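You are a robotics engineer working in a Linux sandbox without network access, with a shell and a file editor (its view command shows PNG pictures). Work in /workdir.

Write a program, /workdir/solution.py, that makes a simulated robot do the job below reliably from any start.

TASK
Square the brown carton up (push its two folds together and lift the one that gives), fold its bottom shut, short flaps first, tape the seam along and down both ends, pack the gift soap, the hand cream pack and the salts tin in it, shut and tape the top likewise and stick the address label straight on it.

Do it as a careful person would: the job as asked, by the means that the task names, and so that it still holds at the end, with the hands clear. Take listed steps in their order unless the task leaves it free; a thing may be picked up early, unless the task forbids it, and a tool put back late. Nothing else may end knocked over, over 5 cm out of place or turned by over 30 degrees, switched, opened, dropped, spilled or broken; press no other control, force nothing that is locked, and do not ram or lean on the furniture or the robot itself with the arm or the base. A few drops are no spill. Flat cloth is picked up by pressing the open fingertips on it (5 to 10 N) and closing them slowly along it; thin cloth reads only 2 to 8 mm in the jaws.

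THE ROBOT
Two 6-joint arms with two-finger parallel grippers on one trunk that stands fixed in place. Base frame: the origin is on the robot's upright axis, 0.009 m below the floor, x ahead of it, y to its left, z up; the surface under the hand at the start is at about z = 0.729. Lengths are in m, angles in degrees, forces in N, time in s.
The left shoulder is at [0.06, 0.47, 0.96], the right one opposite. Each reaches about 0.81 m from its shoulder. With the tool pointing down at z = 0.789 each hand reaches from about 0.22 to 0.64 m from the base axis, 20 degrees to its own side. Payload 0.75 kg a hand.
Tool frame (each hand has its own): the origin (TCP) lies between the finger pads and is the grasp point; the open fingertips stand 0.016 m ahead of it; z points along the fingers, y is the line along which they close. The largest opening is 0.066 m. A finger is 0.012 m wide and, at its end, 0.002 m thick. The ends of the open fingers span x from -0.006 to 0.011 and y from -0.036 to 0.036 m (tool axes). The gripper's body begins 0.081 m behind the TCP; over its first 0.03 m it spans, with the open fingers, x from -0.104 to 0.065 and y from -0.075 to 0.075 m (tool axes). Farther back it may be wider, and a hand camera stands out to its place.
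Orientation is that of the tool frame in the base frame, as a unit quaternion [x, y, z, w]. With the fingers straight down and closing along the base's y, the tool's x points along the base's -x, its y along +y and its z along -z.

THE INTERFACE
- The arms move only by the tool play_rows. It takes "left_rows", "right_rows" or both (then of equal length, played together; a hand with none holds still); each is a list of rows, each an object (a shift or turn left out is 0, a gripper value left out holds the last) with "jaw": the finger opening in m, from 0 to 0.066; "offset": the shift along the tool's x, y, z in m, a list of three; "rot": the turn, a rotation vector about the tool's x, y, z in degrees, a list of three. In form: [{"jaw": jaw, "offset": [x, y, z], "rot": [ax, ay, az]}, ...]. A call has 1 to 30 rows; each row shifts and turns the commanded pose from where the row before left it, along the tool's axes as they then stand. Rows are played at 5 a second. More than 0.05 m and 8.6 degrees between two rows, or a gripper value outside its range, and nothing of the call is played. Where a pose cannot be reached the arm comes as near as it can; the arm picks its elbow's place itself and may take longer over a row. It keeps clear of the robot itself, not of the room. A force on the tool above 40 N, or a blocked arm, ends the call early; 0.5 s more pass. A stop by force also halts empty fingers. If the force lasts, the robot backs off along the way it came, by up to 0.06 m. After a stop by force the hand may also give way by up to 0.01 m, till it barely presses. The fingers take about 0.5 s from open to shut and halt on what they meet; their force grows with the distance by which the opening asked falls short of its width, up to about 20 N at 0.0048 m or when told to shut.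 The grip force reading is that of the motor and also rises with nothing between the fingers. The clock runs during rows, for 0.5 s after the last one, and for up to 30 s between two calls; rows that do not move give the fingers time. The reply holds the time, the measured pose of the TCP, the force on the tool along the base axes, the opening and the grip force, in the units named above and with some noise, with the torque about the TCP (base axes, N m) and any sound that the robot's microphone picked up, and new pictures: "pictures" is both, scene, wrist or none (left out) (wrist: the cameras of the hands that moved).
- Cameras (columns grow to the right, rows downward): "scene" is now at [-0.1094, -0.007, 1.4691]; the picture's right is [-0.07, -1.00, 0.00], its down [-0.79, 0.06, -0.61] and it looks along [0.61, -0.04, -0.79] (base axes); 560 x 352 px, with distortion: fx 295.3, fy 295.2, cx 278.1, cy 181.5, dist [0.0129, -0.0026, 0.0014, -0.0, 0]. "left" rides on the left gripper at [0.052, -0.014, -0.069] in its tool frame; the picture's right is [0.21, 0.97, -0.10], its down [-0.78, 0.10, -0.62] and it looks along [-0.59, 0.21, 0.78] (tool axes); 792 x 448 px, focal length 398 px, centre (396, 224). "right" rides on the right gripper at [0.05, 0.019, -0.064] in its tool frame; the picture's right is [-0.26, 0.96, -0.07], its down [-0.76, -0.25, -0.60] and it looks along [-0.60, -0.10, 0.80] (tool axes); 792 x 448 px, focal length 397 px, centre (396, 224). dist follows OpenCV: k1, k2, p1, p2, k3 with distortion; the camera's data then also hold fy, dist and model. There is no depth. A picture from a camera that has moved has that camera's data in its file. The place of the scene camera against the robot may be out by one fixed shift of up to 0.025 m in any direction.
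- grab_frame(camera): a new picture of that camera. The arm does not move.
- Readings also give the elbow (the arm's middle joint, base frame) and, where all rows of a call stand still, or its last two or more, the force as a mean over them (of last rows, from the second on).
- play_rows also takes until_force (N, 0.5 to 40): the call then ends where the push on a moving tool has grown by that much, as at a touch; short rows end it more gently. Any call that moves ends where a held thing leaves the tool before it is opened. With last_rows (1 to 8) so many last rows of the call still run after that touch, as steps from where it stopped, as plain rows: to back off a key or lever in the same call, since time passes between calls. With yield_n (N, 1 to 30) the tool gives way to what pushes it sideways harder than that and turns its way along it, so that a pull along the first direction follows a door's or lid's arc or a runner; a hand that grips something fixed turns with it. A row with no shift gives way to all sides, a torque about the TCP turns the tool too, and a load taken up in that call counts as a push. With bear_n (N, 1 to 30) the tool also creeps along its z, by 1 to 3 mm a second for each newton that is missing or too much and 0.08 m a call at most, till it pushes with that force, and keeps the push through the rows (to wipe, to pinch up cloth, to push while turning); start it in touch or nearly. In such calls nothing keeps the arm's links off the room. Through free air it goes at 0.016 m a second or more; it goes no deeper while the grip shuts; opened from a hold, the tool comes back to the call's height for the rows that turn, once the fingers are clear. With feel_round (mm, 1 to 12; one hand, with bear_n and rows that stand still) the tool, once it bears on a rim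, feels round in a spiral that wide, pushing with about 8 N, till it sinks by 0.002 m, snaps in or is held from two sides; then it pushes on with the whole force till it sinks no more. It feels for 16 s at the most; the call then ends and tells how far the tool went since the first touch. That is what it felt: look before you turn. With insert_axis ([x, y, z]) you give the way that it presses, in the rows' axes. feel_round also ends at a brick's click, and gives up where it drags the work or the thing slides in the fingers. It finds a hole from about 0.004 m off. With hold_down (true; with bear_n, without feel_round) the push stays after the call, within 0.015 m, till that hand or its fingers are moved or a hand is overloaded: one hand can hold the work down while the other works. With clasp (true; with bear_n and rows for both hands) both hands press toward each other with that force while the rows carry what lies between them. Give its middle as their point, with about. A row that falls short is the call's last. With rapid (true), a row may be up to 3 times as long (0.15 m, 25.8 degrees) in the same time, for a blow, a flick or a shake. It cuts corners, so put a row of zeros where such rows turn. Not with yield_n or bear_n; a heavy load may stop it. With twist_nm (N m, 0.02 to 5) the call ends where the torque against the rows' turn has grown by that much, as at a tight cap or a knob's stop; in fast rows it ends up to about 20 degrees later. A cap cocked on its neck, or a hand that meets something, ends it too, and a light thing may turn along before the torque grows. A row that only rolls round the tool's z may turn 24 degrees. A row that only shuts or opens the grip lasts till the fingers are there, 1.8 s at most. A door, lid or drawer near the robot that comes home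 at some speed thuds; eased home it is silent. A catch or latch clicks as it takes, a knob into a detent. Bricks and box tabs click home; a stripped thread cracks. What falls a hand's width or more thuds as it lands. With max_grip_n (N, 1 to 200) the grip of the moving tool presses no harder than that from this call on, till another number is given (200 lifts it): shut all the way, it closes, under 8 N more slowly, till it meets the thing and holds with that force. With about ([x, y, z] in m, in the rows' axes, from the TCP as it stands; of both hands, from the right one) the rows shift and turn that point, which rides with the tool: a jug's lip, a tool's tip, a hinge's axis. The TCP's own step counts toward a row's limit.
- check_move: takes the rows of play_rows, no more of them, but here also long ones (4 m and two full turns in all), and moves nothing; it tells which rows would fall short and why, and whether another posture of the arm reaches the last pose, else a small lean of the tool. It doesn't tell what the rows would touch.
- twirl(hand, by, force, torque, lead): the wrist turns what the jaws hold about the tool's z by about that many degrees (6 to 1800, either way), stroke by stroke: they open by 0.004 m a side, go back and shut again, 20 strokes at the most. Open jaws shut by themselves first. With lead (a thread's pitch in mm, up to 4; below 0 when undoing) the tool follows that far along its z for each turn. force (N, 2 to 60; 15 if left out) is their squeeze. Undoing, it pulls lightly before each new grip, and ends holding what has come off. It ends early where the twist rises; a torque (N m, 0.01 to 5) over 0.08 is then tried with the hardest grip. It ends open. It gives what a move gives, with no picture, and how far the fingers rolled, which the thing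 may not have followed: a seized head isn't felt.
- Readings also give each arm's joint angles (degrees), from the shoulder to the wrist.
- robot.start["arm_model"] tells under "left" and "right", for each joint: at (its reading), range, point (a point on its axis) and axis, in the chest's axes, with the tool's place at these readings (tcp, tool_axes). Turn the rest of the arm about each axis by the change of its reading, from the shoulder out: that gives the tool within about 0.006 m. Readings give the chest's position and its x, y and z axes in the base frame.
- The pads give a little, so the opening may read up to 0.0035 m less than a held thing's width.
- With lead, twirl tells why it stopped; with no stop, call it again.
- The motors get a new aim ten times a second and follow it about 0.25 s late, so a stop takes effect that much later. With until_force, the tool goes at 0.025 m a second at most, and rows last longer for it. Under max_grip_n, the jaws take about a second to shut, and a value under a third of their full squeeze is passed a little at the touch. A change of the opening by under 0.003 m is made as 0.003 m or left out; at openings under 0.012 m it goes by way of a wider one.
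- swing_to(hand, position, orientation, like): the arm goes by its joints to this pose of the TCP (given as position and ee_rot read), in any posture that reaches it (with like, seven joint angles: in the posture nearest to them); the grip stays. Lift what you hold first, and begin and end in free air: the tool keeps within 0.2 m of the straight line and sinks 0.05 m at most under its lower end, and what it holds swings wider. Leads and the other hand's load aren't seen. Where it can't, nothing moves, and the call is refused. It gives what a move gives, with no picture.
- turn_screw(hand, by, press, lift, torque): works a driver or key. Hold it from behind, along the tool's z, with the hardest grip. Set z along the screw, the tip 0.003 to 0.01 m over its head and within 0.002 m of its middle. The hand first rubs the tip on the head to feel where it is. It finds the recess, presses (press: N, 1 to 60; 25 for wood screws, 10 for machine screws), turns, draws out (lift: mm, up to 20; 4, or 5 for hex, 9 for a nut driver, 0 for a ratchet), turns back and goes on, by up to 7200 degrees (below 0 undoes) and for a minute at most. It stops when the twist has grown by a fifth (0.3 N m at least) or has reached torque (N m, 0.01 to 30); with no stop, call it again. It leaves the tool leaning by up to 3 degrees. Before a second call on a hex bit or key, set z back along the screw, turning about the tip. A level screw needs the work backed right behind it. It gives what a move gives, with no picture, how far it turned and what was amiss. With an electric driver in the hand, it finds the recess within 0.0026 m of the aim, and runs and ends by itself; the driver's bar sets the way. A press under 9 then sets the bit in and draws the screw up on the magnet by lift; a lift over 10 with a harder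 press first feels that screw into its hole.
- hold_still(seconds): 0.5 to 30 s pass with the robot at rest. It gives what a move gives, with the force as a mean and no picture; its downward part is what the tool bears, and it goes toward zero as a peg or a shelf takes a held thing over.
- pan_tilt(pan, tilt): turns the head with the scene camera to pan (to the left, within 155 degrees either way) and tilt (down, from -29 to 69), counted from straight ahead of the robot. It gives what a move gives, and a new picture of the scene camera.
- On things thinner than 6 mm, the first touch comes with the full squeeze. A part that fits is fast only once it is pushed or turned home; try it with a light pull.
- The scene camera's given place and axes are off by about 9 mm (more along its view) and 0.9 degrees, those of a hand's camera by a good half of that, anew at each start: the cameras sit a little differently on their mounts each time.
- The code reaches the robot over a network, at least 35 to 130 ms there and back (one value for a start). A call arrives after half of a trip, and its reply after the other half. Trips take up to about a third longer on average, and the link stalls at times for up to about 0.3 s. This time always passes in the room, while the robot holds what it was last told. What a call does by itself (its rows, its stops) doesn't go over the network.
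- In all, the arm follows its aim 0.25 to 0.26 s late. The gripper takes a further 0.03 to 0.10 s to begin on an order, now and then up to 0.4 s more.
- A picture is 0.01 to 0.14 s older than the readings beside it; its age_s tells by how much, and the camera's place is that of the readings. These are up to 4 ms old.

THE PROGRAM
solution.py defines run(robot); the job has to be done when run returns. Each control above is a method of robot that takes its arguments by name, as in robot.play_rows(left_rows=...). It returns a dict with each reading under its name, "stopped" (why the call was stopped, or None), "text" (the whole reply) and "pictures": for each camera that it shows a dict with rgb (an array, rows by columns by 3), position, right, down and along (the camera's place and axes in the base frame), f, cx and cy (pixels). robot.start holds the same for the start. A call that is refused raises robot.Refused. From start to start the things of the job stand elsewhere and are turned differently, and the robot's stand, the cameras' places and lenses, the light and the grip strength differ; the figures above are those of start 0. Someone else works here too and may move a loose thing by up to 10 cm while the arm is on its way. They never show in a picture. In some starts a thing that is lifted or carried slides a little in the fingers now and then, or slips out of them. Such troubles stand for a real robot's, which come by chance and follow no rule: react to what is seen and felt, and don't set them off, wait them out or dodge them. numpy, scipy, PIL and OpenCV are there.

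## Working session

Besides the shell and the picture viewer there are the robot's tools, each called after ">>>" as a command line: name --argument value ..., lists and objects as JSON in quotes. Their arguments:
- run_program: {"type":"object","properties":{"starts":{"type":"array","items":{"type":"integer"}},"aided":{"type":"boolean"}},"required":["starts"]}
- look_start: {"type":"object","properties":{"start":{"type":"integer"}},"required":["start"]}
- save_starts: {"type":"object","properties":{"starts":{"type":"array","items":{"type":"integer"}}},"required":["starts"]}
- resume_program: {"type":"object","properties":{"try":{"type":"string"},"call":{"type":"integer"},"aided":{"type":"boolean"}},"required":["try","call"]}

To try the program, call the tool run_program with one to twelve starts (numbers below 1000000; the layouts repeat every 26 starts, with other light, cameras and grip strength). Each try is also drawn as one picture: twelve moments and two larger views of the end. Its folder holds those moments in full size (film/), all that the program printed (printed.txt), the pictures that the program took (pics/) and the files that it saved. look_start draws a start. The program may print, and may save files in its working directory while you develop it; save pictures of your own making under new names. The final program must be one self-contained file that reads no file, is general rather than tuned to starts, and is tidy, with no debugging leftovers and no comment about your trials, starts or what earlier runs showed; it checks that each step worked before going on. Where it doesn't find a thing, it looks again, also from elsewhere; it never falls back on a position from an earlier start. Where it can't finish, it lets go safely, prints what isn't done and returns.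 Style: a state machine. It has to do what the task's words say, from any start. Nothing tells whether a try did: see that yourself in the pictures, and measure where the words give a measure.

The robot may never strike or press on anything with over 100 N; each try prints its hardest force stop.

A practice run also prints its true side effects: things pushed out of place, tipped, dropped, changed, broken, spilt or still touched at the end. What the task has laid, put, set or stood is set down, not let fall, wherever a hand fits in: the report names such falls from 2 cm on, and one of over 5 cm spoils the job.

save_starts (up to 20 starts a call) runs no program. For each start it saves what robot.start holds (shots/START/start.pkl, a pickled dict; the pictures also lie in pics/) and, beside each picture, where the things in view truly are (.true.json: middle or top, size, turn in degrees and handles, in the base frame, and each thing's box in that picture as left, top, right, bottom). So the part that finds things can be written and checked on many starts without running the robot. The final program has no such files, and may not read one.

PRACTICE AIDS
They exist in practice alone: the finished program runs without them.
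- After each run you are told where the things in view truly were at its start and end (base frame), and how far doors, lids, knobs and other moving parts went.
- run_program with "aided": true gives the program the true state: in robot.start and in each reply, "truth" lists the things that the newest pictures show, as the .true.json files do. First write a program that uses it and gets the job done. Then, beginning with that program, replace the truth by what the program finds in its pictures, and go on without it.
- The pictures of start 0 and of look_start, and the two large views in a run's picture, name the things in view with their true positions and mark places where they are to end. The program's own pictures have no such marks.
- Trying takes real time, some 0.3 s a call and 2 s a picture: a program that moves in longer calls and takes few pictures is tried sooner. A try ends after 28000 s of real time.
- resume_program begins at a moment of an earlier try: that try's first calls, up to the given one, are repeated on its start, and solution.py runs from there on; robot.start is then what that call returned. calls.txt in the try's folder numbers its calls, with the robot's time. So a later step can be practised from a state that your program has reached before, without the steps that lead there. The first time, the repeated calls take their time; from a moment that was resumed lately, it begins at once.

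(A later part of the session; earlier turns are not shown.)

```bash
cd /workdir && cat src/45_finding.py; sed -n 1,300p src/60_job.py
```

```text
def gun_shape(T):
    angles = np.radians(np.add.outer((0, 90, 180, 270), (10, 45, 80)).ravel())
    outward = np.c_[0 * angles, np.cos(angles), np.sin(angles)]
    section = HANDLE + np.sign(outward) * (HANDLE_SIZE / 2 - HANDLE_ROUNDING) + HANDLE_ROUNDING * outward
    return [apply(T, [section + end * HANDLE_SIZE * EX for end in (-0.5, 0.5)]), drum(T, ROLLER, ROLLER_RADIUS, (-0.0243, 0.0262), 12),
            drum(T, ROLL, ROLL_RADIUS, (-0.0234, 0.0248)), drum(T, ROLL, 0.0375, (0.02, 0.025)), drum(T, ROLL, 0.0142, (0.02, 0.0285), 12)]


def board_shape(T):
    return [brick(T, BOARD_SIZE), slab(T, (-0.025, 0.0895), (-0.129, -0.011), (0.004, 0.077)), brick(T @ LABEL_ON_BOARD, LABEL_SIZE)]


def usual_sizes(name):
    """The length, width and height of one of the goods as it rests on each of its faces, the usual one first."""
    length, width, height = USUAL_SIZE[name]
    return [(length, width, height), (length, height, width), (width, height, length)][:2 if name == TIN else 3]


def good_shape(name, foot, size, lying=False):
    T = foot @ pose(size[2] / 2 * EZ)
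    if name != TIN:
        return [brick(T, size)]
    if lying:
        return [drum(T @ pose(R=turn(EX, 90)), 0, size[2] / 2, (-size[1] / 2, size[1] / 2))]
    return [drum(T, 0, size[0] / 2, (-size[2] / 2, size[2] / 2))]


# ---------------------------------------------------------------- finding the things

def from_above(views, images, planes, size, step):
    """The mean of the views' images, each at its least over a stack of level planes, and where any view shows them."""
    clear = [view.flatten(np.float32(view.hidden == 0), planes[0], size, step) for view in views]
    images = [np.min([view.flatten(image, plane, size, step) for plane in planes], 0) for view, image in zip(views, images)]
    return np.sum(np.multiply(images, clear), 0) / (sum(clear) + 1e-6), np.float32(sum(clear) > 0.5)


def patches(views, images, size, middle, extent, count=8):
    """Poses of a level box, in a field round a middle, at which the images stand out most from what is round it."""
    step, border = 0.003, np.hypot(*size[:2]) / 2 + 0.02
    field, reach = vec(*extent) + 2 * border, int(border / step)
    image, seen = from_above(views, images, [pose(middle + share * size[2] * EZ) for share in (0.5, -0.3)], field, step)
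    y, x = np.mgrid[-reach:reach + 1, -reach:reach + 1] * step
    yaws, scores, found = np.arange(-90, 90, 10), [], []
    for yaw in yaws:
        beyond = np.maximum(np.abs(x * cos(yaw) + y * sin(yaw)) - size[0] / 2, np.abs(y * cos(yaw) - x * sin(yaw)) - size[1] / 2)
        kernels = [np.float32(zone / zone.sum()) for zone in (beyond < 0, (beyond > 0.002) & (beyond < 0.015))]
        inside, outside = (cv2.filter2D(image, -1, k) / (cv2.filter2D(seen, -1, k) + doubt) for k, doubt in zip(kernels, (0.3, 0.01)))
        scores.append((inside - outside)[reach:-reach, reach:-reach])
    scores, (rows, columns) = np.array(scores), np.indices(scores[0].shape)
    least = max(0.03, 0.5 * scores.max())
    while scores.max() > least and len(found) < count:
        k, row, column = np.unravel_index(scores.argmax(), scores.shape)
        found.append(pose(middle + vec(*((vec(column, row) + reach) * step - field / 2), 0), turn(EZ, yaws[k])))
        scores[(np.abs(wrap(yaws - yaws[k], 180)) < 25)[:, None, None] & (np.hypot(rows - row, columns - column) * step < 0.015)] = 0
    return found


def locate(views, shape_of, places, spread, rest=(), merit=lambda shape: 1.0):
    """The best fit of a thing that is shifted (x, y, z) and turned (about z) from one of the places: pose, other parameters, support."""
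    best = np.eye(4), vec(*rest), 0.0
    for place in places:
        moved = lambda x: pose(place[:3, 3] + x[:3], turn(EZ, x[3]) @ place[:3, :3])
        shape = lambda x: shape_of(moved(x), *x[4:])
        x, support = fit_shape(views, shape, (0, 0, 0, 0, *rest), spread)
        best = max(best, (moved(x), x[4:], support * merit(shape(x))), key=lambda fit: fit[2])
    return best


def filling(views, images, shape):
    """How well the bright parts of the images fill the shape's outline and no more, from 0 to 1."""
    total, area = 0.0, 1.0
    for view, image in zip(views, images):
        inside = view.cover([corners_of(shape)]) > view.hidden
        near = view.cover([(corners_of(shape)[:, None] + box(*[(-0.015, 0.015)] * 3)).reshape(-1, 3)]) > view.hidden
        total += image[inside].sum() / math.sqrt((image[near] ** 2 + 0.03 ** 2).sum() + 1e-9)
        area += math.sqrt(inside.sum())
    return total / area


def around(place, reach, yaws, step=0.05):
    shifts = [vec(x, y, 0) for x, y in itertools.product(np.arange(-4, 5) * step, repeat=2) if math.hypot(x, y) <= reach]
    return [pose(place[:3, 3] + shift, turn(EZ, yaw) @ place[:3, :3]) for shift in shifts for yaw in yaws]


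def find_carton(views, like, places, rise=0.002):
    """The best fit of a carton that is about like the given one and near one of the places, and the support."""
    carton = lambda place, angle, *flaps: Carton(place, angle, (like.flaps[LOWER], flaps))
    give = 0.1 if like.angle < 3 else 4
    spread = 0.014, 0.014, rise, 4, give, *[0.1 if like.shut else give] * 4
    place, rest, support = locate(views, lambda *x: carton(*x).shape(), places, spread, (like.angle, *like.flaps[UPPER]))
    return carton(place, *rest), support


def find_fold(views, carton, side):
    """How far one of the upper flaps is folded in."""
    def shape(x):
        other = Carton(carton.place, carton.angle, carton.flaps)
        other.flaps[UPPER, side] = x[0]
        return other.shape()

    return max((fit_shape(views, shape, [fold], [7], (1, 0.3)) for fold in range(-20, 121, 20)), key=lambda fit: fit[1])[0][0]


def find_flat_carton(views, table):
    """Seeks the flat carton by the dark slots between its flaps."""
    flat = Carton(pose(R=turn(EZ, 90) @ turn(EX, 90)), 2.0)
    lines = [cv2.morphologyEx(view.darkness(), cv2.MORPH_TOPHAT, np.ones((15, 15))) for view in views]
    slots = patches(views, lines, (FLAP, 0.006, 0), vec(0.44, 0, table + 0.01), (0.48, 0.44), 10)
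    places = [T @ flat.place @ pose((SHORT / 2 - LONG / 2, -0.005, end * (TALL + FLAP) / 2)) for T in slots for end in (-1, 1)]
    return find_carton(views, flat, places, 0.006)


def find_gun(views, table):
    handles = patches(views, [view.tint(*HUE["gun"]) for view in views], HANDLE_SIZE, vec(0.42, -0.3, table + 0.035), (0.55, 0.6), 4)
    return locate(views, gun_shape, [T @ pose(R=turn(EZ, yaw)) @ pose(-HANDLE) for T in handles for yaw in (0, 180)], (0.012, 0.012, 0.002, 4))


def find_held_gun(views, tool, in_hand):
    """The gun's pose in the hand, where it slides along the pads, droops, and gives a little against them; and the support."""
    grip, before = GUN_GRASP[:3, 3], GUN_GRASP @ in_hand
    held = lambda x: inverse(GUN_GRASP) @ placed(grip + x[:3], spin(x[3:]), grip)
    fit = lambda guess: fit_shape(views, lambda x: gun_shape(tool @ held(x)), guess, (0.0025, 0.001, 0.0025, 1, 2.5, 3.5), (1, 0.35, 0.12, 0.04))
    best = fit(np.r_[apply(before, grip) - grip, rotvec(before[:3, :3])] * (1, 0.5, 1, 0.5, 1, 0.7))
    if best[1] < 0.62:
        guesses = itertools.product((-0.01, 0, 0.01), [0], (0, -0.011, -0.022, -0.032), [0], (0, 11, 23), [0])
        other = max(map(fit, guesses), key=lambda found: found[1])
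        best = other if other[1] > best[1] + 0.05 else best
    return held(best[0]), best[1]


def find_tray(views, near):
    places = patches(views, [view.darkness() for view in views], TRAY_SIZE, near, (0.12, 0.12))
    return locate(views, lambda T, *size: [brick(T, (*size, TRAY_SIZE[2]))], places, (0.01, 0.01, 0.001, 4, 0.01, 0.015), TRAY_SIZE[:2])


def find_good(views, name, size, middle, extent, lying=False):
    """Seeks one of the goods, resting on a given face, in a field. Gives it as a block, and the support."""
    rise, tints = size[2] / 2 * EZ, [view.tint(*HUE[name]) for view in views]
    places = [shifted(T, -rise) for T in patches(views, tints, size, middle + rise, extent)]
    foot, size, support = locate(views, lambda T, *size: good_shape(name, T, size, lying), places,
                                 (0.005, 0.005, 0.002, 6, *(0.04 * vec(*size))), size, lambda shape: filling(views, tints, shape) ** 2)
    if name == TIN:
        size = size[[2, 1, 2] if lying else [0, 0, 2]]
    return Block(shifted(foot, size[2] / 2 * EZ), size, lying), support


def measure_good(views, close, name, good):
    """Fits one of the goods anew with the help of a close view. Gives it, and how well it fills its outline there."""
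    shape = lambda T, *size: good_shape(name, shifted(T, -good.size[2] / 2 * EZ), (*size, good.size[2]), good.lying)
    filled = functools.partial(filling, [close], [close.tint(*HUE[name])])
    usual = min(usual_sizes(name), key=lambda size: math.dist(size, good.size))
    place, size, _ = locate([*views, close], shape, around(good.place, 0.005, [0], 0.004), (0.002, 0.002, 0.0005, 1, 0.002, 0.002),
                            usual[:2], lambda found: filled(found) ** 2)
    return Block(place, good.size if name == TIN else (*size, good.size[2]), good.lying), filled(shape(place, *size))


def find_label(views, top):
    whiteness = [np.float32(view.rgb.min(2)) / 255 for view in views]
    places = patches(views, whiteness, LABEL_SIZE, top[:3, 3], (0.14, 0.12), 4)
    return locate(views, lambda T: [brick(T, LABEL_SIZE)], places, (0.006, 0.006, 0.001, 5))


def bare_length(views, carton):
    """How much of the seam, and of the end walls just below it, shows no tape."""
    top, bare = carton.top(), 0.0
    places = [top @ pose(x * EX) for x in np.linspace(-0.1, 0.1, 21)]
    places += [top @ pose((end * (LONG / 2 + CARD), 0, -depth), turn(EY, 90 * end)) for end in (-1, 1) for depth in (0.011, 0.021, 0.031)]
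    for place in places:
        contrasts = []
        for view, side in itertools.product(views, (-1, 1)):
            points = apply(place, np.outer(np.r_[-6:7:3, 42:55:3], side * 0.001 * EY))
            if unit((view.place - place)[:3, 3]) @ place[:3, 2] > 0.2 and view.shows(points).all():
                columns, rows = view.project(points).astype(int).T
                red, _, blue = np.log(view.rgb[rows, columns].T + 10.0)
                contrasts.append(abs(np.median((red - blue)[:5]) - np.median((red - blue)[5:])))
        bare += 0.01 * (max(contrasts, default=1.0) < 0.36)
        DEV.keep.setdefault("tape", []).append(max(contrasts, default=-0.1))  #D
    return bare


# ---------------------------------------------------------------- the job

BEST_REACHED = vec(0.39, -0.02, 0)
PIVOT_POSTURE = vec(50, 0, 140, 0, -30, 0)
GOODS_GRIP = 8.0
DESCENT = -0.012 * EZ
SHORT_FLAP_YAW, TAPING_YAW = -60.0, -22.0
WALL_GRASP = pose((0, -SHORT / 2 - CARD / 2, 0.047), tool_axes(-EZ, EY))
GUN_GRASP, GUN_WAY_OUT = pose((-0.036, -0.018, -0.006), tool_axes(lean(EX, 40), -EY)), vec(0.033, 0, -0.058)
LABEL_PINCH, LABEL_PLACE = vec(-0.047, -0.02, 0), vec(0.01, -0.03, 0)
LEVEL_POSTURE = vec(0, 20, 130, -30, -75, 90)
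GUN_WEIGHT, GUN_HOVER, GUN_BESIDE, TAPE_END = 3.5, 0.23 * EZ, (0, -0.2, 0.06), 0.041
OUTER, INNER = 1, -1
FOLDING_PATH = ((-0.002, 0.058, 2), (0.014, 0.056, 5), (0.028, 0.05, 5.5), (0.04, 0.038, 5), (0.046, 0.02, 4), (0.054, 0.002, 4))
# For each of the goods: where the hand lets it go in the carton, which way the fingers slant and how much.
BERTHS = {TIN: (-0.064, -0.036, -129, 35), SOAP: (0.049, -0.016, -61, 25), CREAM: (-0.012, -0.016, -61, 25)}
STEPS = ("squaring the carton up", "shutting and taping its bottom", "packing the goods", "shutting and taping the top",
         "sticking the label on", "putting the tape gun back")
AFTER_TROUBLE = {"tape": "take_gun", "take_good": "check_goods", "put_good": "check_goods", "lay_label": "press_label",
                 **dict.fromkeys(("square_up", "stand_up", "fold_short_flaps", "fold_long_flaps", "hold_shut", "turn_over"), "review")}


def rest_pose(hand):
    return pose((0.3, 0.55 * SIDE[hand], 1.05), tool_axes(-EZ, EY))


def fingertip(hand, which):
    """The tip of an open hand's finger that is farther from (OUTER) or nearer to (INNER) the other hand."""
    return TIP + which * SIDE[hand] * OPEN / 2 * EY


def facing(hand, inward, slant):
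    return tool_axes(lean(inward, slant), -SIDE[hand] * inward)


def at_flap(hand, hinge, inward, up, along=0.0, slant=28.0):
    """The inner fingertip at a place in the frame of a flap's hinge, with the hand leaning away from the carton."""
    T = hinge @ placed(vec(inward, along, up), facing(hand, EX, slant), fingertip(hand, INNER))
    return within_reach(hand, T, fingertip(hand, INNER))


def on_top(top, x, y, z, way, slant):
    """Both fingertips over a place on the carton's top, the fingers slanting the given way."""
    return top @ placed(vec(x, y, z), tool_axes(lean(level(way), slant), level(way + 90)), TIP + 0.006 * EX)


class Job:
    """The state machine: each state is a method that does one step, checks it and names the next state."""

    def __init__(self, robot):
        self.arms = Arms(robot)
        self.eyes = Eyes(self.arms)
        self.table, self.fold_height = 0.725, 0.0035
        self.carton = self.tray = self.board = self.gun = self.gun_home = self.label_way = None
        self.gun_in_hand, self.roller_miss = inverse(GUN_GRASP), np.zeros(3)
        self.maybe = []  # how else the carton may stand, while it is being moved
        self.flaps_held = False
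        self.goods, self.packed, self.taken_from = {}, [], None
        self.visits, self.troubles, self.steps_done = collections.Counter(), 0, 0
        self.state = "calibrate"

    def work(self):
        while self.state and self.troubles < 16 and self.visits[self.state] < 24:
            enter(self)  #D
            self.visits[self.state] += 1
            try:
                self.state = getattr(self, self.state)()
            except Trouble as trouble:
                print(f"{self.state}: {trouble}")
                DEV.trouble()  #D
                self.troubles += 1
                self.state = self.recover()
        if self.state:
            self.give_up()

    # ------------------------------------------------------------ trouble

    def recover(self):
        """Takes the hands off the work, except one that keeps the flaps down, and names the state to go on with."""
        arms, state = self.arms, self.state
        arms.wait(1.5)
        gun, good = arms["right"].holds(0.015), arms["left"].holds(0.022)
        for hand, keep in (("right", gun or state == "bring_label"), ("left", good))[:1 if self.flaps_held else 2]:
            with contextlib.suppress(Trouble):
                if not keep:
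                    arms.grip(hand, min(OPEN, arms[hand].opening + 0.015), rows=2, max_grip_n=200)
                T = arms[hand].aim
                rise = max(0.05, self.table + (0.36 if keep and state == "tape" else 0.23) - T[2, 3])
                arms.move({hand: [within_reach(hand, shifted(T, up * EZ)) for up in np.linspace(0.02, rise, 5)]}, speed=0.08, push={hand: NO_PUSH})
            with contextlib.suppress(Trouble):
                arms.swing(hand, shifted(arms[hand].aim, 0.01 * EZ), arms[hand].aim_joints)
        return "return_gun" if gun else "put_good" if good else AFTER_TROUBLE.get(state, state)

    def review(self):
        """Sees how the carton has come to rest."""
        self.stand_back()
        carton = self.see_carton("left", "right")
        if not carton.upright:
            return "stand_up" if carton.angle > 78 else "square_up" if carton.angle > 12 else "make_room"
        if carton.flaps[LOWER, LEFT] > 45 and self.next_good():
            return "take_good"
        carton = self.see_carton("left", "right", flaps=(LEFT, RIGHT, FAR, NEAR))
        if carton.shut:
            carton.flaps[UPPER] = 90
            return "check_tape"
        return "fold_long_flaps" if carton.flaps[UPPER, [FAR, NEAR]].min() > 68 else "fold_short_flaps"

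    def give_up(self):
        with contextlib.suppress(Trouble):
            if self.arms["right"].holds(0.015):
                self.return_gun()
            if self.arms["left"].holds(0.022):
                self.arms.glide({"left": within_reach("left", shifted(self.taken_from, 0.09 * EZ))})
                self.arms.move({"left": self.taken_from}, speed=0.04)
        self.state, self.flaps_held = None, False
        self.recover()
        print("Not done:", ", ".join(STEPS[self.steps_done:]))

    # ------------------------------------------------------------ looking

    def look(self, *cameras):
        return [self.eyes.look(camera) for camera in cameras]

    def look_down(self, spots):
        """Brings the hands' cameras over places on the table, from another side after each trouble."""
        self.arms.glide({hand: self.watching(hand, vec(*spot[:2], self.table), 0.0, (0.06, 0.13, 0.0)[self.troubles % 3], 0.4)
                         for hand, spot in spots.items()}, jaws=dict.fromkeys(spots, OPEN))

    def see_carton(self, *hands, flaps=()):
        views = self.look(*hands, "scene")
        likely = [carton.resting_on(self.table) for carton in [self.carton] + self.maybe]
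        best = lambda places: max((find_carton(views, like, places(like.place)) for like in likely), key=lambda fit: fit[1])
        carton, support = best(lambda place: [place])
        if support < 0.58:
            carton, support = best(lambda place: around(place, 0.11, (-12, 0, 12)))
        if support < 0.45:
            raise Trouble("the carton is not as it should be")
        for side in flaps:
            carton.flaps[UPPER, side] = find_fold(views, carton, side)
        self.carton, self.maybe = carton, []
        DEV.carton(support)  #D
        return carton

    def confirm_carton(self):
        """A last look before the hands touch it."""
        before = self.carton
        if np.linalg.norm(self.see_carton("left", "right").middle - before.middle) > 0.008:
            raise Trouble("the carton has been moved")
        self.carton = before

    def see_good(self, views, name):
        """Seeks one of the goods beside the carton: on its usual face, else on the others."""
        good, best = None, 0.0
        for k, size in enumerate(usual_sizes(name)):
            if best < 0.7:
                found, support = find_good(views, name, size, vec(0.45, 0.36, self.table + 0.004), (0.54, 0.64), k > 0)
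                if support > best + 0.05:
                    good, best = found, support
        if best < 0.35:
            raise Trouble(f"the {name} is not to be seen")
        self.goods[name] = good
        DEV.found(name, good.place, best, good.size)  #D

    def see_gun(self):
        views = self.look("right", "scene")
        place, _, support = locate(views, gun_shape, [] if self.gun is None else [self.gun], (0.006, 0.006, 0.001, 2))
        if support < 0.7:
            place, _, support = max((place, _, support), find_gun(views, self.table), key=lambda fit: fit[2])
        if support < 0.55:
            raise Trouble("the tape gun is not to be seen")
        self.gun = place
        DEV.found("red tape gun", place, support)  #D

    def see_held_gun(self):
        views = self.look("right", "scene")
        for view in views:
            view.hidden[:] = 0
        held, support = find_held_gun(views, self.arms["right"].pose, self.gun_in_hand)
        DEV.keep["held"] = held, support  #D
        if support < 0.47:
            raise Trouble("the tape gun is not in the hand as it should be")
        return held

    def see_board(self):
        views, spread = self.look("right", "scene"), (0.012, 0.012, 0.001, 3)
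        place, _, support = locate(views, board_shape, [self.board.place], spread)
        if support < 0.65:
            place, _, support = locate(views, board_shape, around(self.board.place, 0.11, (-10, 0, 10), 0.035), spread)
        if support < 0.45:
            raise Trouble("the tape board is not to be seen")
        self.board.place = place
        DEV.found("tape board", place, support)  #D

    # ------------------------------------------------------------ moves that several states use

    def watching(self, hand, target, origin=0.25, distance=0.35, height=0.38):
        """A pose beside and above a point, from which the hand's camera sees it beyond the gap between the fingers."""
        toward = unit((target - vec(origin, 0.47 * SIDE[hand], 0)) * (1, 1, 0))
        camera = self.eyes.on_tool[hand][:3, 3]
        for farther, roll in itertools.product((0, 0.05, 0.1, -0.05, -0.1), sorted(range(-90, 91, 15), key=abs)):
            p = vec(*(target - (distance + farther) * toward)[:2], self.table + height)
            axes = tool_axes(target - p, np.cross(EZ, toward)) @ tool_axes(TIP - 0.028 * EX - camera, EY).T
            T = placed(p, turn(target - p, roll) @ axes, camera)
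            if postures(hand, T, 25):
                return T
        return rest_pose(hand)

    def stand_back(self, *hands):
        hands = hands or SIDE
        self.arms.glide({hand: self.watching(hand, self.carton.middle) for hand in hands}, pace=6.0, jaws=dict.fromkeys(hands, OPEN))

    def work_place(self, best=BEST_REACHED, elbow_room=0.233):
        """Where the standing carton, and the hands beside it, have room between the tray and the tape board."""
        outline = np.mgrid[-1:1:9j, -1:1:9j, 0:0:1j].reshape(3, -1).T * (LONG / 2, SHORT / 2, 0)
        outline = np.vstack([outline @ turn(EZ, -yaw) for yaw in (SHORT_FLAP_YAW, TAPING_YAW)])
        across = level(TAPING_YAW + 90)

        def merit(p):
            room = min(self.board.gap(p + outline) - 0.005, self.tray.gap(p + outline) - 0.005, self.tray.gap(p + 0.17 * across) - 0.01,
                       np.linalg.norm((p - 0.185 * across - apply(self.gun, ROLL))[:2]) - ROLL_RADIUS - 0.02,
                       *[good.gap(p + elbow_room * across) - 0.025 for name, good in self.goods.items() if name not in self.packed])
            return min(room, 0.02) - 0.2 * np.linalg.norm(p - best)

        return max((best + vec(x, y, 0) for x in np.linspace(-0.02, 0.02, 5) for y in np.linspace(-0.03, 0.08, 23)), key=merit)

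    def calibrate(self):
        for hand in SIDE:
            self.arms.swing(hand, rest_pose(hand))
        self.arms.call("pan_tilt", pan=0, tilt=50)
        scene, views = self.eyes.look("scene"), []
        for hand in SIDE:
            for q in SURVEY_POSTURES + vec(3, 0, 0, 0, 0, 8) * (self.visits["calibrate"] - 1):
                self.arms.swing(hand, forward(hand, q), like=q)
                self.arms.wait(0.5)
                views.append(self.eyes.look(hand))
            self.arms.swing(hand, rest_pose(hand))
        points = self.eyes.calibrate(views, scene, self.table)
        self.table = np.median(points[np.argsort(np.linalg.norm(points - (0.43, 0, self.table), axis=1))[:400], 2]) - 0.011
        carton = find_flat_carton([scene] + views[::3], self.table)[0]
        carton, support = find_carton(views, carton, [carton.place])
        if support < 0.5:
            raise Trouble("the flat carton is not to be seen")
        DEV.log("table", fmt(self.table - carton.middle[2] + 0.0065, 1, 1e3), "%.2f" % support)  #D
        self.carton, self.table = carton, carton.middle[2] - 0.0065
        DEV.gauge()  #D
        return "survey"

    def survey(self):
        """Finds the goods, their tray, the tape gun and its board."""
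        self.look_down({"left": (0.42, 0.38), "right": (0.43, -0.34)})
        views = self.look("left", "scene")
        for name in BERTHS:
            self.see_good(views, name)
        place, size, support = find_tray(views, vec(*np.median([good.middle for good in self.goods.values()], 0)[:2], self.table + 0.006))
        if support < 0.6:
            raise Trouble("the tray is not to be seen")
        self.tray = Block(place, (*(size + 0.007), TRAY_SIZE[2]))
        DEV.found("order tray", place, support)  #D
        self.see_gun()
        self.board = Block(self.gun @ inverse(GUN_ON_BOARD), BOARD_SIZE)
        self.see_board()
        return "make_room"

    # ------------------------------------------------------------ squaring the carton up

    def make_room(self):
        """Slides the flat carton till it lies straight and near, and a finger fits beside each fold."""
        arms = self.arms
        self.stand_back()
        carton = self.see_carton("left", "right")
        yaw = heading(carton.place[:, 0])
        straight = turn(EZ, np.clip(yaw, 88, 91) - yaw)
        along, half = straight @ carton.place[:3, 0], straight @ (carton.corners()[0] - carton.middle)
        edge = np.outer(np.linspace(-1, 1, 11), (TALL / 2 + FLAP) * np.cross(along, EZ))

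        def merit(middle):
            left, right = middle + half, middle - half
            room = min(self.tray.gap(left) - 0.02, self.tray.gap(left + edge), self.board.gap(right) - 0.008, self.board.gap(right + edge) + 0.005,
                       np.linalg.norm((right - 0.015 * along - apply(self.gun, ROLL))[:2]) - ROLL_RADIUS - 0.03,
                       *[good.gap(left + 0.02 * along) - 0.028 for good in self.goods.values()])
            return min(room, 0.009) - 0.08 * np.linalg.norm(middle - carton.middle) - 0.4 * max(0.0, abs(middle[0] - 0.43) - 0.01)

        goal = max((carton.middle + vec(x, y, 0) for x in np.linspace(-0.1, 0.1, 21) for y in np.linspace(-0.06, 0.06, 25)), key=merit)
        DEV.log("shift", fmt(goal - carton.middle, 0, 1e3), "%.0f" % yaw)  #D
        if merit(goal) < merit(carton.middle) + 0.004 and 85 < yaw < 96 or self.visits["make_room"] > 3 + 3 * self.visits["square_up"]:
            return "square_up"
        tips = {hand: vec(*carton.middle[:2], self.table + 0.011) + SIDE[hand] * 0.115 * level(yaw) for hand in SIDE}
        down = {hand: placed(tips[hand], facing(hand, -SIDE[hand] * level(yaw), 8), TIP) for hand in SIDE}
        slid = {hand: placed(goal, straight, carton.middle) @ down[hand] for hand in SIDE}
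        arms.glide({hand: within_reach(hand, shifted(down[hand], 0.08 * EZ)) for hand in SIDE}, jaws=dict.fromkeys(SIDE, 0.0))
        arms.move({hand: within_reach(hand, down[hand], reach=0.59) for hand in SIDE}, speed=0.06)
        arms.press(dict.fromkeys(SIDE, -4 * EZ))
        arms.move(slid, speed=0.02, turning=8, point=TIP, push={hand: 1.5 * unit((slid[hand] - down[hand])[:3, 3] + 1e-6) - 4 * EZ for hand in SIDE})
        DEV.st("slid"); DEV.state("")  #D
        arms.press(dict.fromkeys(SIDE, -3 * EZ))
        arms.move({hand: within_reach(hand, shifted(slid[hand], 0.08 * EZ)) for hand in SIDE}, push=dict.fromkeys(SIDE, NO_PUSH))
        carton.place = placed(goal, straight, carton.middle) @ carton.place
        return "make_room"

    def square_up(self):
```

```bash
cd /workdir && sed -n 301,600p src/60_job.py
```

```text
        """Pushes the two folds together, lifts the right one and bends the creases past square so that they stay."""
        arms = self.arms
        self.stand_back()
        carton = self.see_carton("left", "right")
        corner, along, start = carton.corners()[0], level(heading(carton.place[:, 0])), max(2.0, carton.angle)
        travel, effort = np.clip(corner[1] - LONG / 2 + 0.2, 0.07, 0.14), min(1.4, 0.8 + 0.2 * self.visits["square_up"])
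        slide = lambda angle: travel * (max(0.0, cos(angle)) - cos(start)) * along
        left_fold = lambda angle: vec(*corner[:2], self.table) + slide(angle)

        def left(angle, out=0.0, up=0.0025):
            roll, slant = np.interp(angle, (8, 17), (0, 90)), np.interp(angle, (40, 90), (0, 43))
            axes = turn(np.cross(EZ, along), slant) @ turn(EZ, roll) @ facing("left", -along, np.interp(angle, (17, 40), (16, 2)))
            p = left_fold(angle) + out * along + (up + 0.035 * sin(slant) ** 2) * EZ
            return placed(p, axes, fingertip("left", OUTER) + 0.013 * EX)

        def right(angle, out=0.0, up=self.fold_height):
            slant = np.interp(angle, (60, 95, 100), (14, 5, -8))
            p = left_fold(angle) - (LONG + SHORT * cos(angle) + out) * along + (SHORT * sin(angle) + up + OPEN * max(0.0, sin(-slant))) * EZ
            return within_reach("right", placed(p, facing("right", along, slant), fingertip("right", OUTER)), fingertip("right", OUTER), 0.59)

        def span():
            return math.dist(*[apply(arms[hand].pose, fingertip(hand, OUTER)) for hand in SIDE])

        def bend(angle, force, **options):
            self.maybe = [carton.sheared(rest, corner + slide(angle)) for rest in (2, 12, 25, 40, 60, 85)]
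            push = {"left": -force * along, "right": force * along - np.interp(angle, (60, 95, 100), (0, 3, 6)) * EZ}
            arms.move({"left": left(angle), "right": right(angle)}, push=push, point=fingertip("left", OUTER), **options)
            DEV.st("a%d" % angle); DEV.lines[-1] += " span %.0f" % (1e3 * span())  #D

        arms.glide({"left": left(start, 0.006, 0.08), "right": right(start, 0.006, 0.09)})
        arms.move({"left": left(start, 0.006, 0.035), "right": right(start, 0.006, 0.035)})
        self.confirm_carton()
        arms.move({"left": left(start, 0.006), "right": right(start, 0.006)}, speed=0.05)
        arms.settle(dict.fromkeys(SIDE, DESCENT), 0.002)
        arms.move({"left": left(start, 0.001), "right": right(start, 0.001)}, speed=0.01)
        arms.settle({hand: -0.007 * SIDE[hand] * along for hand in SIDE}, vec(0.003, 0.002, 0.0006))
        bend(start, 8 if start < 30 else 3, least=8)
        for angle, force in ((8, 16), (17, 15), (26, 13), (36, 10), (46, 7.5), (60, 5), (75, 3), (95, 2), (100, 1.5)):
            if angle > start:
                bend(angle, force * effort, speed=0.04, least=10 if angle < 10 else 1)
                excess = span() - np.linalg.norm(LONG * EX + SHORT * level(angle)) - 0.008
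                if abs(excess) > 0.018:
                    bend(start, 8 if excess > 0 else 0, speed=0.04)
                    self.fold_height += math.copysign(0.001, excess)
                    raise Trouble("the carton does not open between the fingers")
        arms.press({"left": NO_PUSH, "right": along - 6 * EZ})
        arms.move({"left": [left(100, 0.02, 0.06), left(70, 0.16, 0.2)]})
        DEV.st("alone")  #D
        arms.move({"right": [right(angle) for angle in (108, 117, 126, 135)]}, speed=0.04)
        DEV.st("over"); DEV.state("", ["right"])  #D
        arms.wait(12)
        arms.move({"right": [right(120, 0, 0.01), right(105, 0, 0.025), right(95, 0, 0.1)]}, speed=0.05, push={"right": NO_PUSH})
        self.carton = carton.sheared(92, corner + slide(92) - 0.012 * along)
        return "review"

    def stand_up(self):
        """Pinches the upper wall and stands the open tube on its end."""
        arms, carton, self.steps_done = self.arms, self.carton, 1
        roof = pose(carton.corners()[1:3].mean(0), carton.place[:3, :3])

        def at(tilt, back):
            return roof @ pose((0, CARD / 2, -0.047 - back), turn(EX, tilt) @ tool_axes(EZ, -EY))

        arms.glide({"right": shifted(at(30, 0.11), 0.08 * EZ)}, jaws={"right": 0.05})
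        arms.move({"right": [at(30, 0.11), at(27, 0.06), at(19, 0.025), at(8, -0.002)]}, speed=0.06)
        arms.play({"right": [at(0, 0)] * 5}, jaws={"right": 0.0})
        DEV.st("pinch"); DEV.state("", ["right"])  #D
        if not arms["right"].holds(0.0005):
            raise Trouble("the fingers have missed the wall")
        lying = at(0, 0) @ inverse(WALL_GRASP)
        standing = pose(self.work_place() + (self.table + FLAP + TALL / 2 + 0.001) * EZ, turn(EZ, SHORT_FLAP_YAW))
        self.maybe = [Carton(standing, 92)]
        way = [shifted(between(lying, standing, t), (0.05 - 0.03 * t + 0.05 * sin(180 * t)) * EZ) for t in np.linspace(0, 1, 9)]
        arms.move({"right": [within_reach("right", K @ WALL_GRASP, reach=0.59) for K in way]}, speed=0.08, turning=30, push={"right": EZ})
        arms.move({"right": standing @ WALL_GRASP}, speed=0.03, push={"right": NO_PUSH})
        self.carton = self.maybe.pop()
        self.leave_wall()
        return "fold_short_flaps"

    def leave_wall(self):
        self.arms.grip("right", 0.04, rows=2)
        self.arms.move({"right": within_reach("right", shifted(self.arms["right"].aim, 0.13 * EZ))}, speed=0.08, jaws={"right": OPEN})

    def set_carton(self, yaw):
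        """Looks at the open carton, and moves it by its right wall if it stands awry."""
        arms = self.arms
        for _ in range(3):
            self.stand_back()
            carton = self.see_carton("left", "right")
            goal = pose(self.work_place() + carton.middle[2] * EZ, turn(EZ, yaw))
            if np.linalg.norm(goal[:3, 3] - carton.middle) < 0.02 and abs(wrap(heading(carton.place[:, 0]) - yaw)) < 6:
                return carton
            grasp = shifted(carton.place @ WALL_GRASP, SHORT / 2 * cos(carton.angle) * carton.place[:3, 0])
            arms.glide({"right": within_reach("right", shifted(grasp, 0.13 * EZ))})
            arms.move({"right": grasp}, speed=0.07)
            arms.grip("right", 0.0, rows=2)
            end, self.maybe = goal @ inverse(carton.place) @ grasp, [Carton(goal, carton.angle, carton.flaps)]
            arms.move({"right": [shifted(grasp, 0.004 * EZ), shifted(end, 0.004 * EZ), end]}, speed=0.05, turning=20)
            self.carton, self.maybe = self.maybe[0], [carton]
            self.leave_wall()
        raise Trouble("the carton does not stay where it is put")

    # ------------------------------------------------------------ folding an end shut

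    def fold(self, hand, hinge, along):
        """Pushes a flap over while the other hand backs the carton up."""
        other, inward = OTHER[hand], hinge[:3, 0]
        for r, up, force in FOLDING_PATH:
            ahead, down = force * unit((up, r))
            self.arms.move({hand: at_flap(hand, hinge, r, up, along), other: self.arms[other].aim}, speed=0.03,
                           push={hand: ahead * inward - down * EZ, other: self.arms[other].push[2] * EZ - ahead * inward})
        DEV.st("folded"); DEV.state("")  #D

    def fold_short_flaps(self):
        """Folds both short flaps in, and on past level for a while, so that they spring back to about level."""
        arms = self.arms
        carton = self.set_carton(SHORT_FLAP_YAW)
        near, far = carton.hinge(NEAR), carton.hinge(FAR)
        left, right = lambda *place: at_flap("left", near, *place), lambda *place: at_flap("right", far, *place)
        arms.glide({"left": left(-0.025, 0.1), "right": right(-0.025, 0.1)})
        self.confirm_carton()
        arms.move({"left": left(-0.015, 0.058), "right": [right(-0.02, 0.05), right(-0.014, -0.012), right(-0.006, -0.012)]}, speed=0.06)
        self.fold("left", near, 0.0)
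        arms.move({"right": [right(-0.02, -0.005), right(-0.015, 0.058)]}, speed=0.08)
        self.fold("right", far, 0.0)
        deep = (0.05, -0.02), (0.045, -0.035), (0.04, -0.046), (0.033, -0.055)
        arms.move({"left": [left(*place) for place in deep[:2 if self.packed else 4]],
                   "right": [right(*place) for place in deep[:3 if self.packed else 4]]}, speed=0.04)
        DEV.st("over")  #D
        arms.wait(14)
        out = (0.05, -0.02), (0.04, 0.05), (0.02, 0.14)
        arms.move({"left": [left(*place) for place in out], "right": [right(*place) for place in out]}, speed=0.08, push=dict.fromkeys(SIDE, NO_PUSH))
        carton.flaps[UPPER, [FAR, NEAR]] = 85
        self.stand_back()
        folds = self.see_carton("left", "right", flaps=(FAR, NEAR)).flaps[UPPER, [FAR, NEAR]]
        return "fold_long_flaps" if folds.min() > 68 else "fold_short_flaps"

    def fold_long_flaps(self):
        """For the first flap the right hand straddles the second: it backs the wall and keeps the near short flap down."""
        arms = self.arms
        carton = self.set_carton(TAPING_YAW)
        left, right = carton.hinge(LEFT), carton.hinge(RIGHT)
        straddle = lambda out, up: within_reach("right", right @ placed(vec(-CARD - out, 0.048, up), facing("right", EX, 3), TIP - 0.02 * EY))
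        arms.glide({"left": at_flap("left", left, -0.025, 0.1, -0.035), "right": straddle(0.015, 0.1)}, jaws={"right": 0.04})
        self.confirm_carton()
        arms.move({"left": at_flap("left", left, -0.015, 0.058, -0.035), "right": [straddle(0.015, 0.04), straddle(0.01, -0.01), straddle(0, -0.01)]}, speed=0.06)
        DEV.st("ready")  #D
        self.fold("left", left, -0.035)
        arms.move({"right": [straddle(0.012, 0.0), straddle(0.015, 0.1)]}, speed=0.08)
        arms.move({"right": [at_flap("right", right, -0.025, 0.1), at_flap("right", right, -0.015, 0.058)]}, speed=0.08, jaws={"right": OPEN})
        self.fold("right", right, 0.0)
        return "hold_shut"

    def astride(self, y, z):
        return on_top(self.carton.top(), -0.077, y, z, -52, 37)

    def hold_flaps(self):
        self.arms.move({"left": [self.astride(*place) for place in ((0.02, 0.04), (0.008, 0.02), (0, 0))]}, speed=0.04)
        self.arms.press({"left": -10 * EZ})
        self.flaps_held = True
        DEV.st("left on"); DEV.state("")  #D

    def hold_shut(self):
        """The left hand takes both long flaps over, so that the right one is free for the tape gun."""
        arms = self.arms
        arms.move({"left": [at_flap("left", self.carton.hinge(LEFT), *place, -0.035) for place in ((0.04, 0.04), (0.01, 0.08))]}, speed=0.08, push={"left": NO_PUSH})
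        arms.move({"left": self.astride(0.035, 0.07)}, jaws={"left": 0.055})
        self.hold_flaps()
        arms.move({"right": [at_flap("right", self.carton.hinge(RIGHT), *place) for place in ((0.04, 0.04), (-0.03, 0.1))]}, speed=0.08, push={"right": NO_PUSH})
        self.carton.flaps[UPPER] = 90
        return "take_gun"

    # ------------------------------------------------------------ taping

    def gun_load(self, tool, force=NO_PUSH):
        """The push that carries the gun and presses its roller on with a force."""
        lever = lambda point: apply(tool @ self.gun_in_hand, point) - tool[:3, 3]
        return np.r_[GUN_WEIGHT * EZ + force, np.cross(lever((0.01, 0, 0)), GUN_WEIGHT * EZ) + np.cross(lever(ROLLER), force)]

    def gun_at(self, roller, tilt):
        """The tool pose that has the gun's roller at a place in the frame of the carton's top, nose down and tilted ahead."""
        nose = lean(EX, tilt)
        return self.carton.top() @ placed(vec(*roller), np.column_stack([nose, np.cross(-EY, nose), -EY]), ROLLER) @ inverse(self.gun_in_hand)

    def grip_gun(self, grasp, way_in, opening):
        """Comes to a grasp of the handle by poses in the gun's frame. Tells whether the gun stayed where it was seen."""
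        arms, seen = self.arms, self.gun
        arms.glide({"right": seen @ shifted(grasp, GUN_HOVER)})
        for k, T in enumerate([*way_in, grasp]):
            self.see_gun()
            if np.linalg.norm(apply(self.gun, HANDLE) - apply(seen, HANDLE)) > 0.008:
                arms.move({"right": [seen @ back for back in [*way_in[:k][::-1], shifted(grasp, GUN_HOVER)]]})
                return False
            arms.move({"right": self.gun @ T}, speed=0.07, jaws={"right": opening})
        DEV.state("", ["right"])  #D
        if self.gun_home is None:
            self.gun_home = self.gun
        if abs(arms.grip("right", 0.0, rows=3) - HANDLE_SIZE[1]) > 0.004:
            raise Trouble("the fingers have missed the gun's handle")
        return True

    def slide_gun(self, goal):
        """Shifts the gun on its board, with the hand upright."""
        arms, grasp = self.arms, pose((-0.055, -0.018, 0), tool_axes(-EZ, EY))
        if self.grip_gun(grasp, [shifted(grasp, 0.05 * EZ)], 0.055):
            end = goal @ grasp
            arms.move({"right": [shifted(arms["right"].aim, 0.004 * EZ), shifted(end, 0.004 * EZ), end]}, speed=0.02)
            arms.grip("right", 0.055, rows=2)
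            arms.move({"right": shifted(end, 0.14 * EZ)}, speed=0.08)
            self.gun = goal

    def roll(self, x, z, tilt, force=NO_PUSH, tolerance=1.0, speed=0.03):
        """Takes the roller to a place on the seam's line. Wrist and grip give, so the aim is corrected along the surface."""
        arms, top, goal, force = self.arms, self.carton.top(), vec(x, 0, z), vec(*force)
        error = lambda held: (apply(inverse(top) @ arms["right"].pose @ held, ROLLER) - goal) * (np.abs(force) < 2.5)
        for _ in range(5):
            T = self.gun_at(goal - self.roller_miss, tilt)
            arms.move({"right": T}, speed=speed, least=3, point=apply(self.gun_in_hand, ROLLER),
                      push={"right": self.gun_load(T, top[:3, :3] @ force)})
            held = self.see_held_gun()
            DEV.gun("%.0f,%.0f,%d f%s miss %s" % (x * 1e3, z * 1e3, tilt, fmt(force[::2]), fmt(self.roller_miss, 0, 1e3)))  #D
            self.roller_miss = np.clip(self.roller_miss + 0.7 * error(held if force.any() else self.gun_in_hand), -0.03, 0.03)
            if not force.any():
                self.gun_in_hand = held
            if np.linalg.norm(error(held) * (1, 0.5, 1)) < tolerance:
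                break

    def take_gun(self):
        arms = self.arms
        self.stand_back("right")
        self.see_carton("left", "right")
        room = trunk_gap(self.gun @ GUN_GRASP)
        if room < 0.008:
            self.slide_gun(shifted(self.gun, (0.025 - room) * EX))
            return "take_gun"
        if not self.grip_gun(GUN_GRASP, [GUN_GRASP @ pose(share * GUN_WAY_OUT) for share in (1, 0.5)], 0.052):
            return "take_gun"
        grasp, self.gun_in_hand = self.gun @ GUN_GRASP, inverse(GUN_GRASP)
        arms.move({"right": shifted(grasp, 0.03 * EZ)}, speed=0.03, push={"right": self.gun_load(grasp)})
        arms.move({"right": shifted(grasp, GUN_HOVER)}, speed=0.08)
        self.gun_in_hand = self.see_held_gun()
        DEV.gun("up")  #D
        if (inverse(self.gun_in_hand) - GUN_GRASP)[2, 3] > 0.012:
            raise Trouble("the tape gun has slid to the fingertips")
        return "tape"

    def tape(self):
        """Rolls the tape up the far wall, along the seam and down the near wall, and cuts it."""
        arms, top, at, roll = self.arms, self.carton.top(), self.gun_at, self.roll
        wall = LONG / 2 + CARD + ROLLER_RADIUS
        self.roller_miss = np.zeros(3)
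        arms.press({"left": -10 * EZ})
        arms.glide({"right": at(GUN_BESIDE, 15)}, push={"right": self.gun_load(at(GUN_BESIDE, 15))})
        self.gun_in_hand = self.see_held_gun()
        arms.move({"right": [at(p, 8) for p in ((0.07, -0.12, 0.045), (wall + 0.02, -0.02, 0.04), (wall + 0.018, 0, -0.02))]}, speed=0.08)
        roll(wall + 0.01, -0.026, 8)
        roll(wall + 0.006, -0.032, 8, tolerance=0.004)
        roll(wall, -0.032, 8, (-4, 0, 0), speed=0.007)
        roll(wall, -0.034, 8, (-6, 0, 0))
        roll(wall, -TAPE_END, 8, (-6, 0, 0), tolerance=0.004)
        for z in (-0.028, -0.018, -0.008):
            roll(wall, z, 8, (-6, 0, 2))
        roll(wall + 0.004, 0.02, 8)
        roll(0.102, 0.02, 8, tolerance=0.005)
        for x in (0.102, 0.075, 0.035, -0.005):
            roll(x, ROLLER_RADIUS, 7, (-0.5, 0, -7))
        arms.move({"left": shifted(arms["left"].aim, 0.02 * EZ)}, speed=0.04, push={"left": NO_PUSH})
        arms.move({"left": [on_top(top, -0.075, 0.05, 0.02, -65, 45), on_top(top, -0.03, 0.06, 0.02, -90, 50)]})
        arms.move({"left": on_top(top, -0.03, 0.06, 0, -90, 50)}, speed=0.04)
        arms.press({"left": -14 * EZ})
        DEV.st("aside"); DEV.snap("left", "aside")  #D
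        self.roller_miss[2] = 0.0
        for x, tilt in ((-0.035, 25), (-0.06, 45), (-0.085, 52), (-0.102, 57)):
            roll(x, ROLLER_RADIUS, tilt, (-0.5, 0, -7))
        roll(-wall - 0.01, 0.014, 57)
        roll(-wall - 0.005, -0.01, 57, tolerance=0.004)
        for z, force in ((-0.008, 4), (-0.012, 7), (-0.024, 7), (-0.035, 7)):
            roll(-wall, z, 57, (force, 0, 0))
        roll(-wall, -TAPE_END, 57, (7, 0, 0), tolerance=0.004)
        roll(-wall, -TAPE_END + 0.004, 45, (6, 0, 0))
        roll(-wall - 0.02, -TAPE_END + 0.004, 38)
        arms.move({"right": [at((-wall - 0.02, 0, -0.02), 40), at((-wall - 0.015, -0.14, 0.04), 40)]}, speed=0.06)
        DEV.st("taped")  #D
        self.flaps_held = False
        arms.move({"left": shifted(arms["left"].aim, vec(0, 0.05, 0.06))}, speed=0.08, push={"left": NO_PUSH}, jaws={"left": OPEN})
        arms.move({"right": at(GUN_BESIDE, 15)})
        return "return_gun"

    def return_gun(self):
        """Lays the gun where it was taken from, or as near to there as the trunk lets the hand."""
        arms, arm_height = self.arms, lambda: (self.arms["right"].pose - self.arms["right"].aim)[2, 3]
        if arms["right"].holds(0.015):
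            down = self.gun_home @ inverse(self.gun_in_hand)
            arms.glide({"right": shifted(down, GUN_HOVER)}, push={"right": self.gun_load(down)})
            with contextlib.suppress(Trouble):
                self.gun_in_hand = self.see_held_gun()
            shortfall = max(0.0, 0.018 - trunk_gap(self.gun_home @ inverse(self.gun_in_hand)))
            self.gun = shifted(self.gun_home, shortfall * EX)
            for up in (0.08, 0.055, 0.035, 0.017, 0.0):
                down = shifted(self.gun @ inverse(self.gun_in_hand), up * EZ)
```

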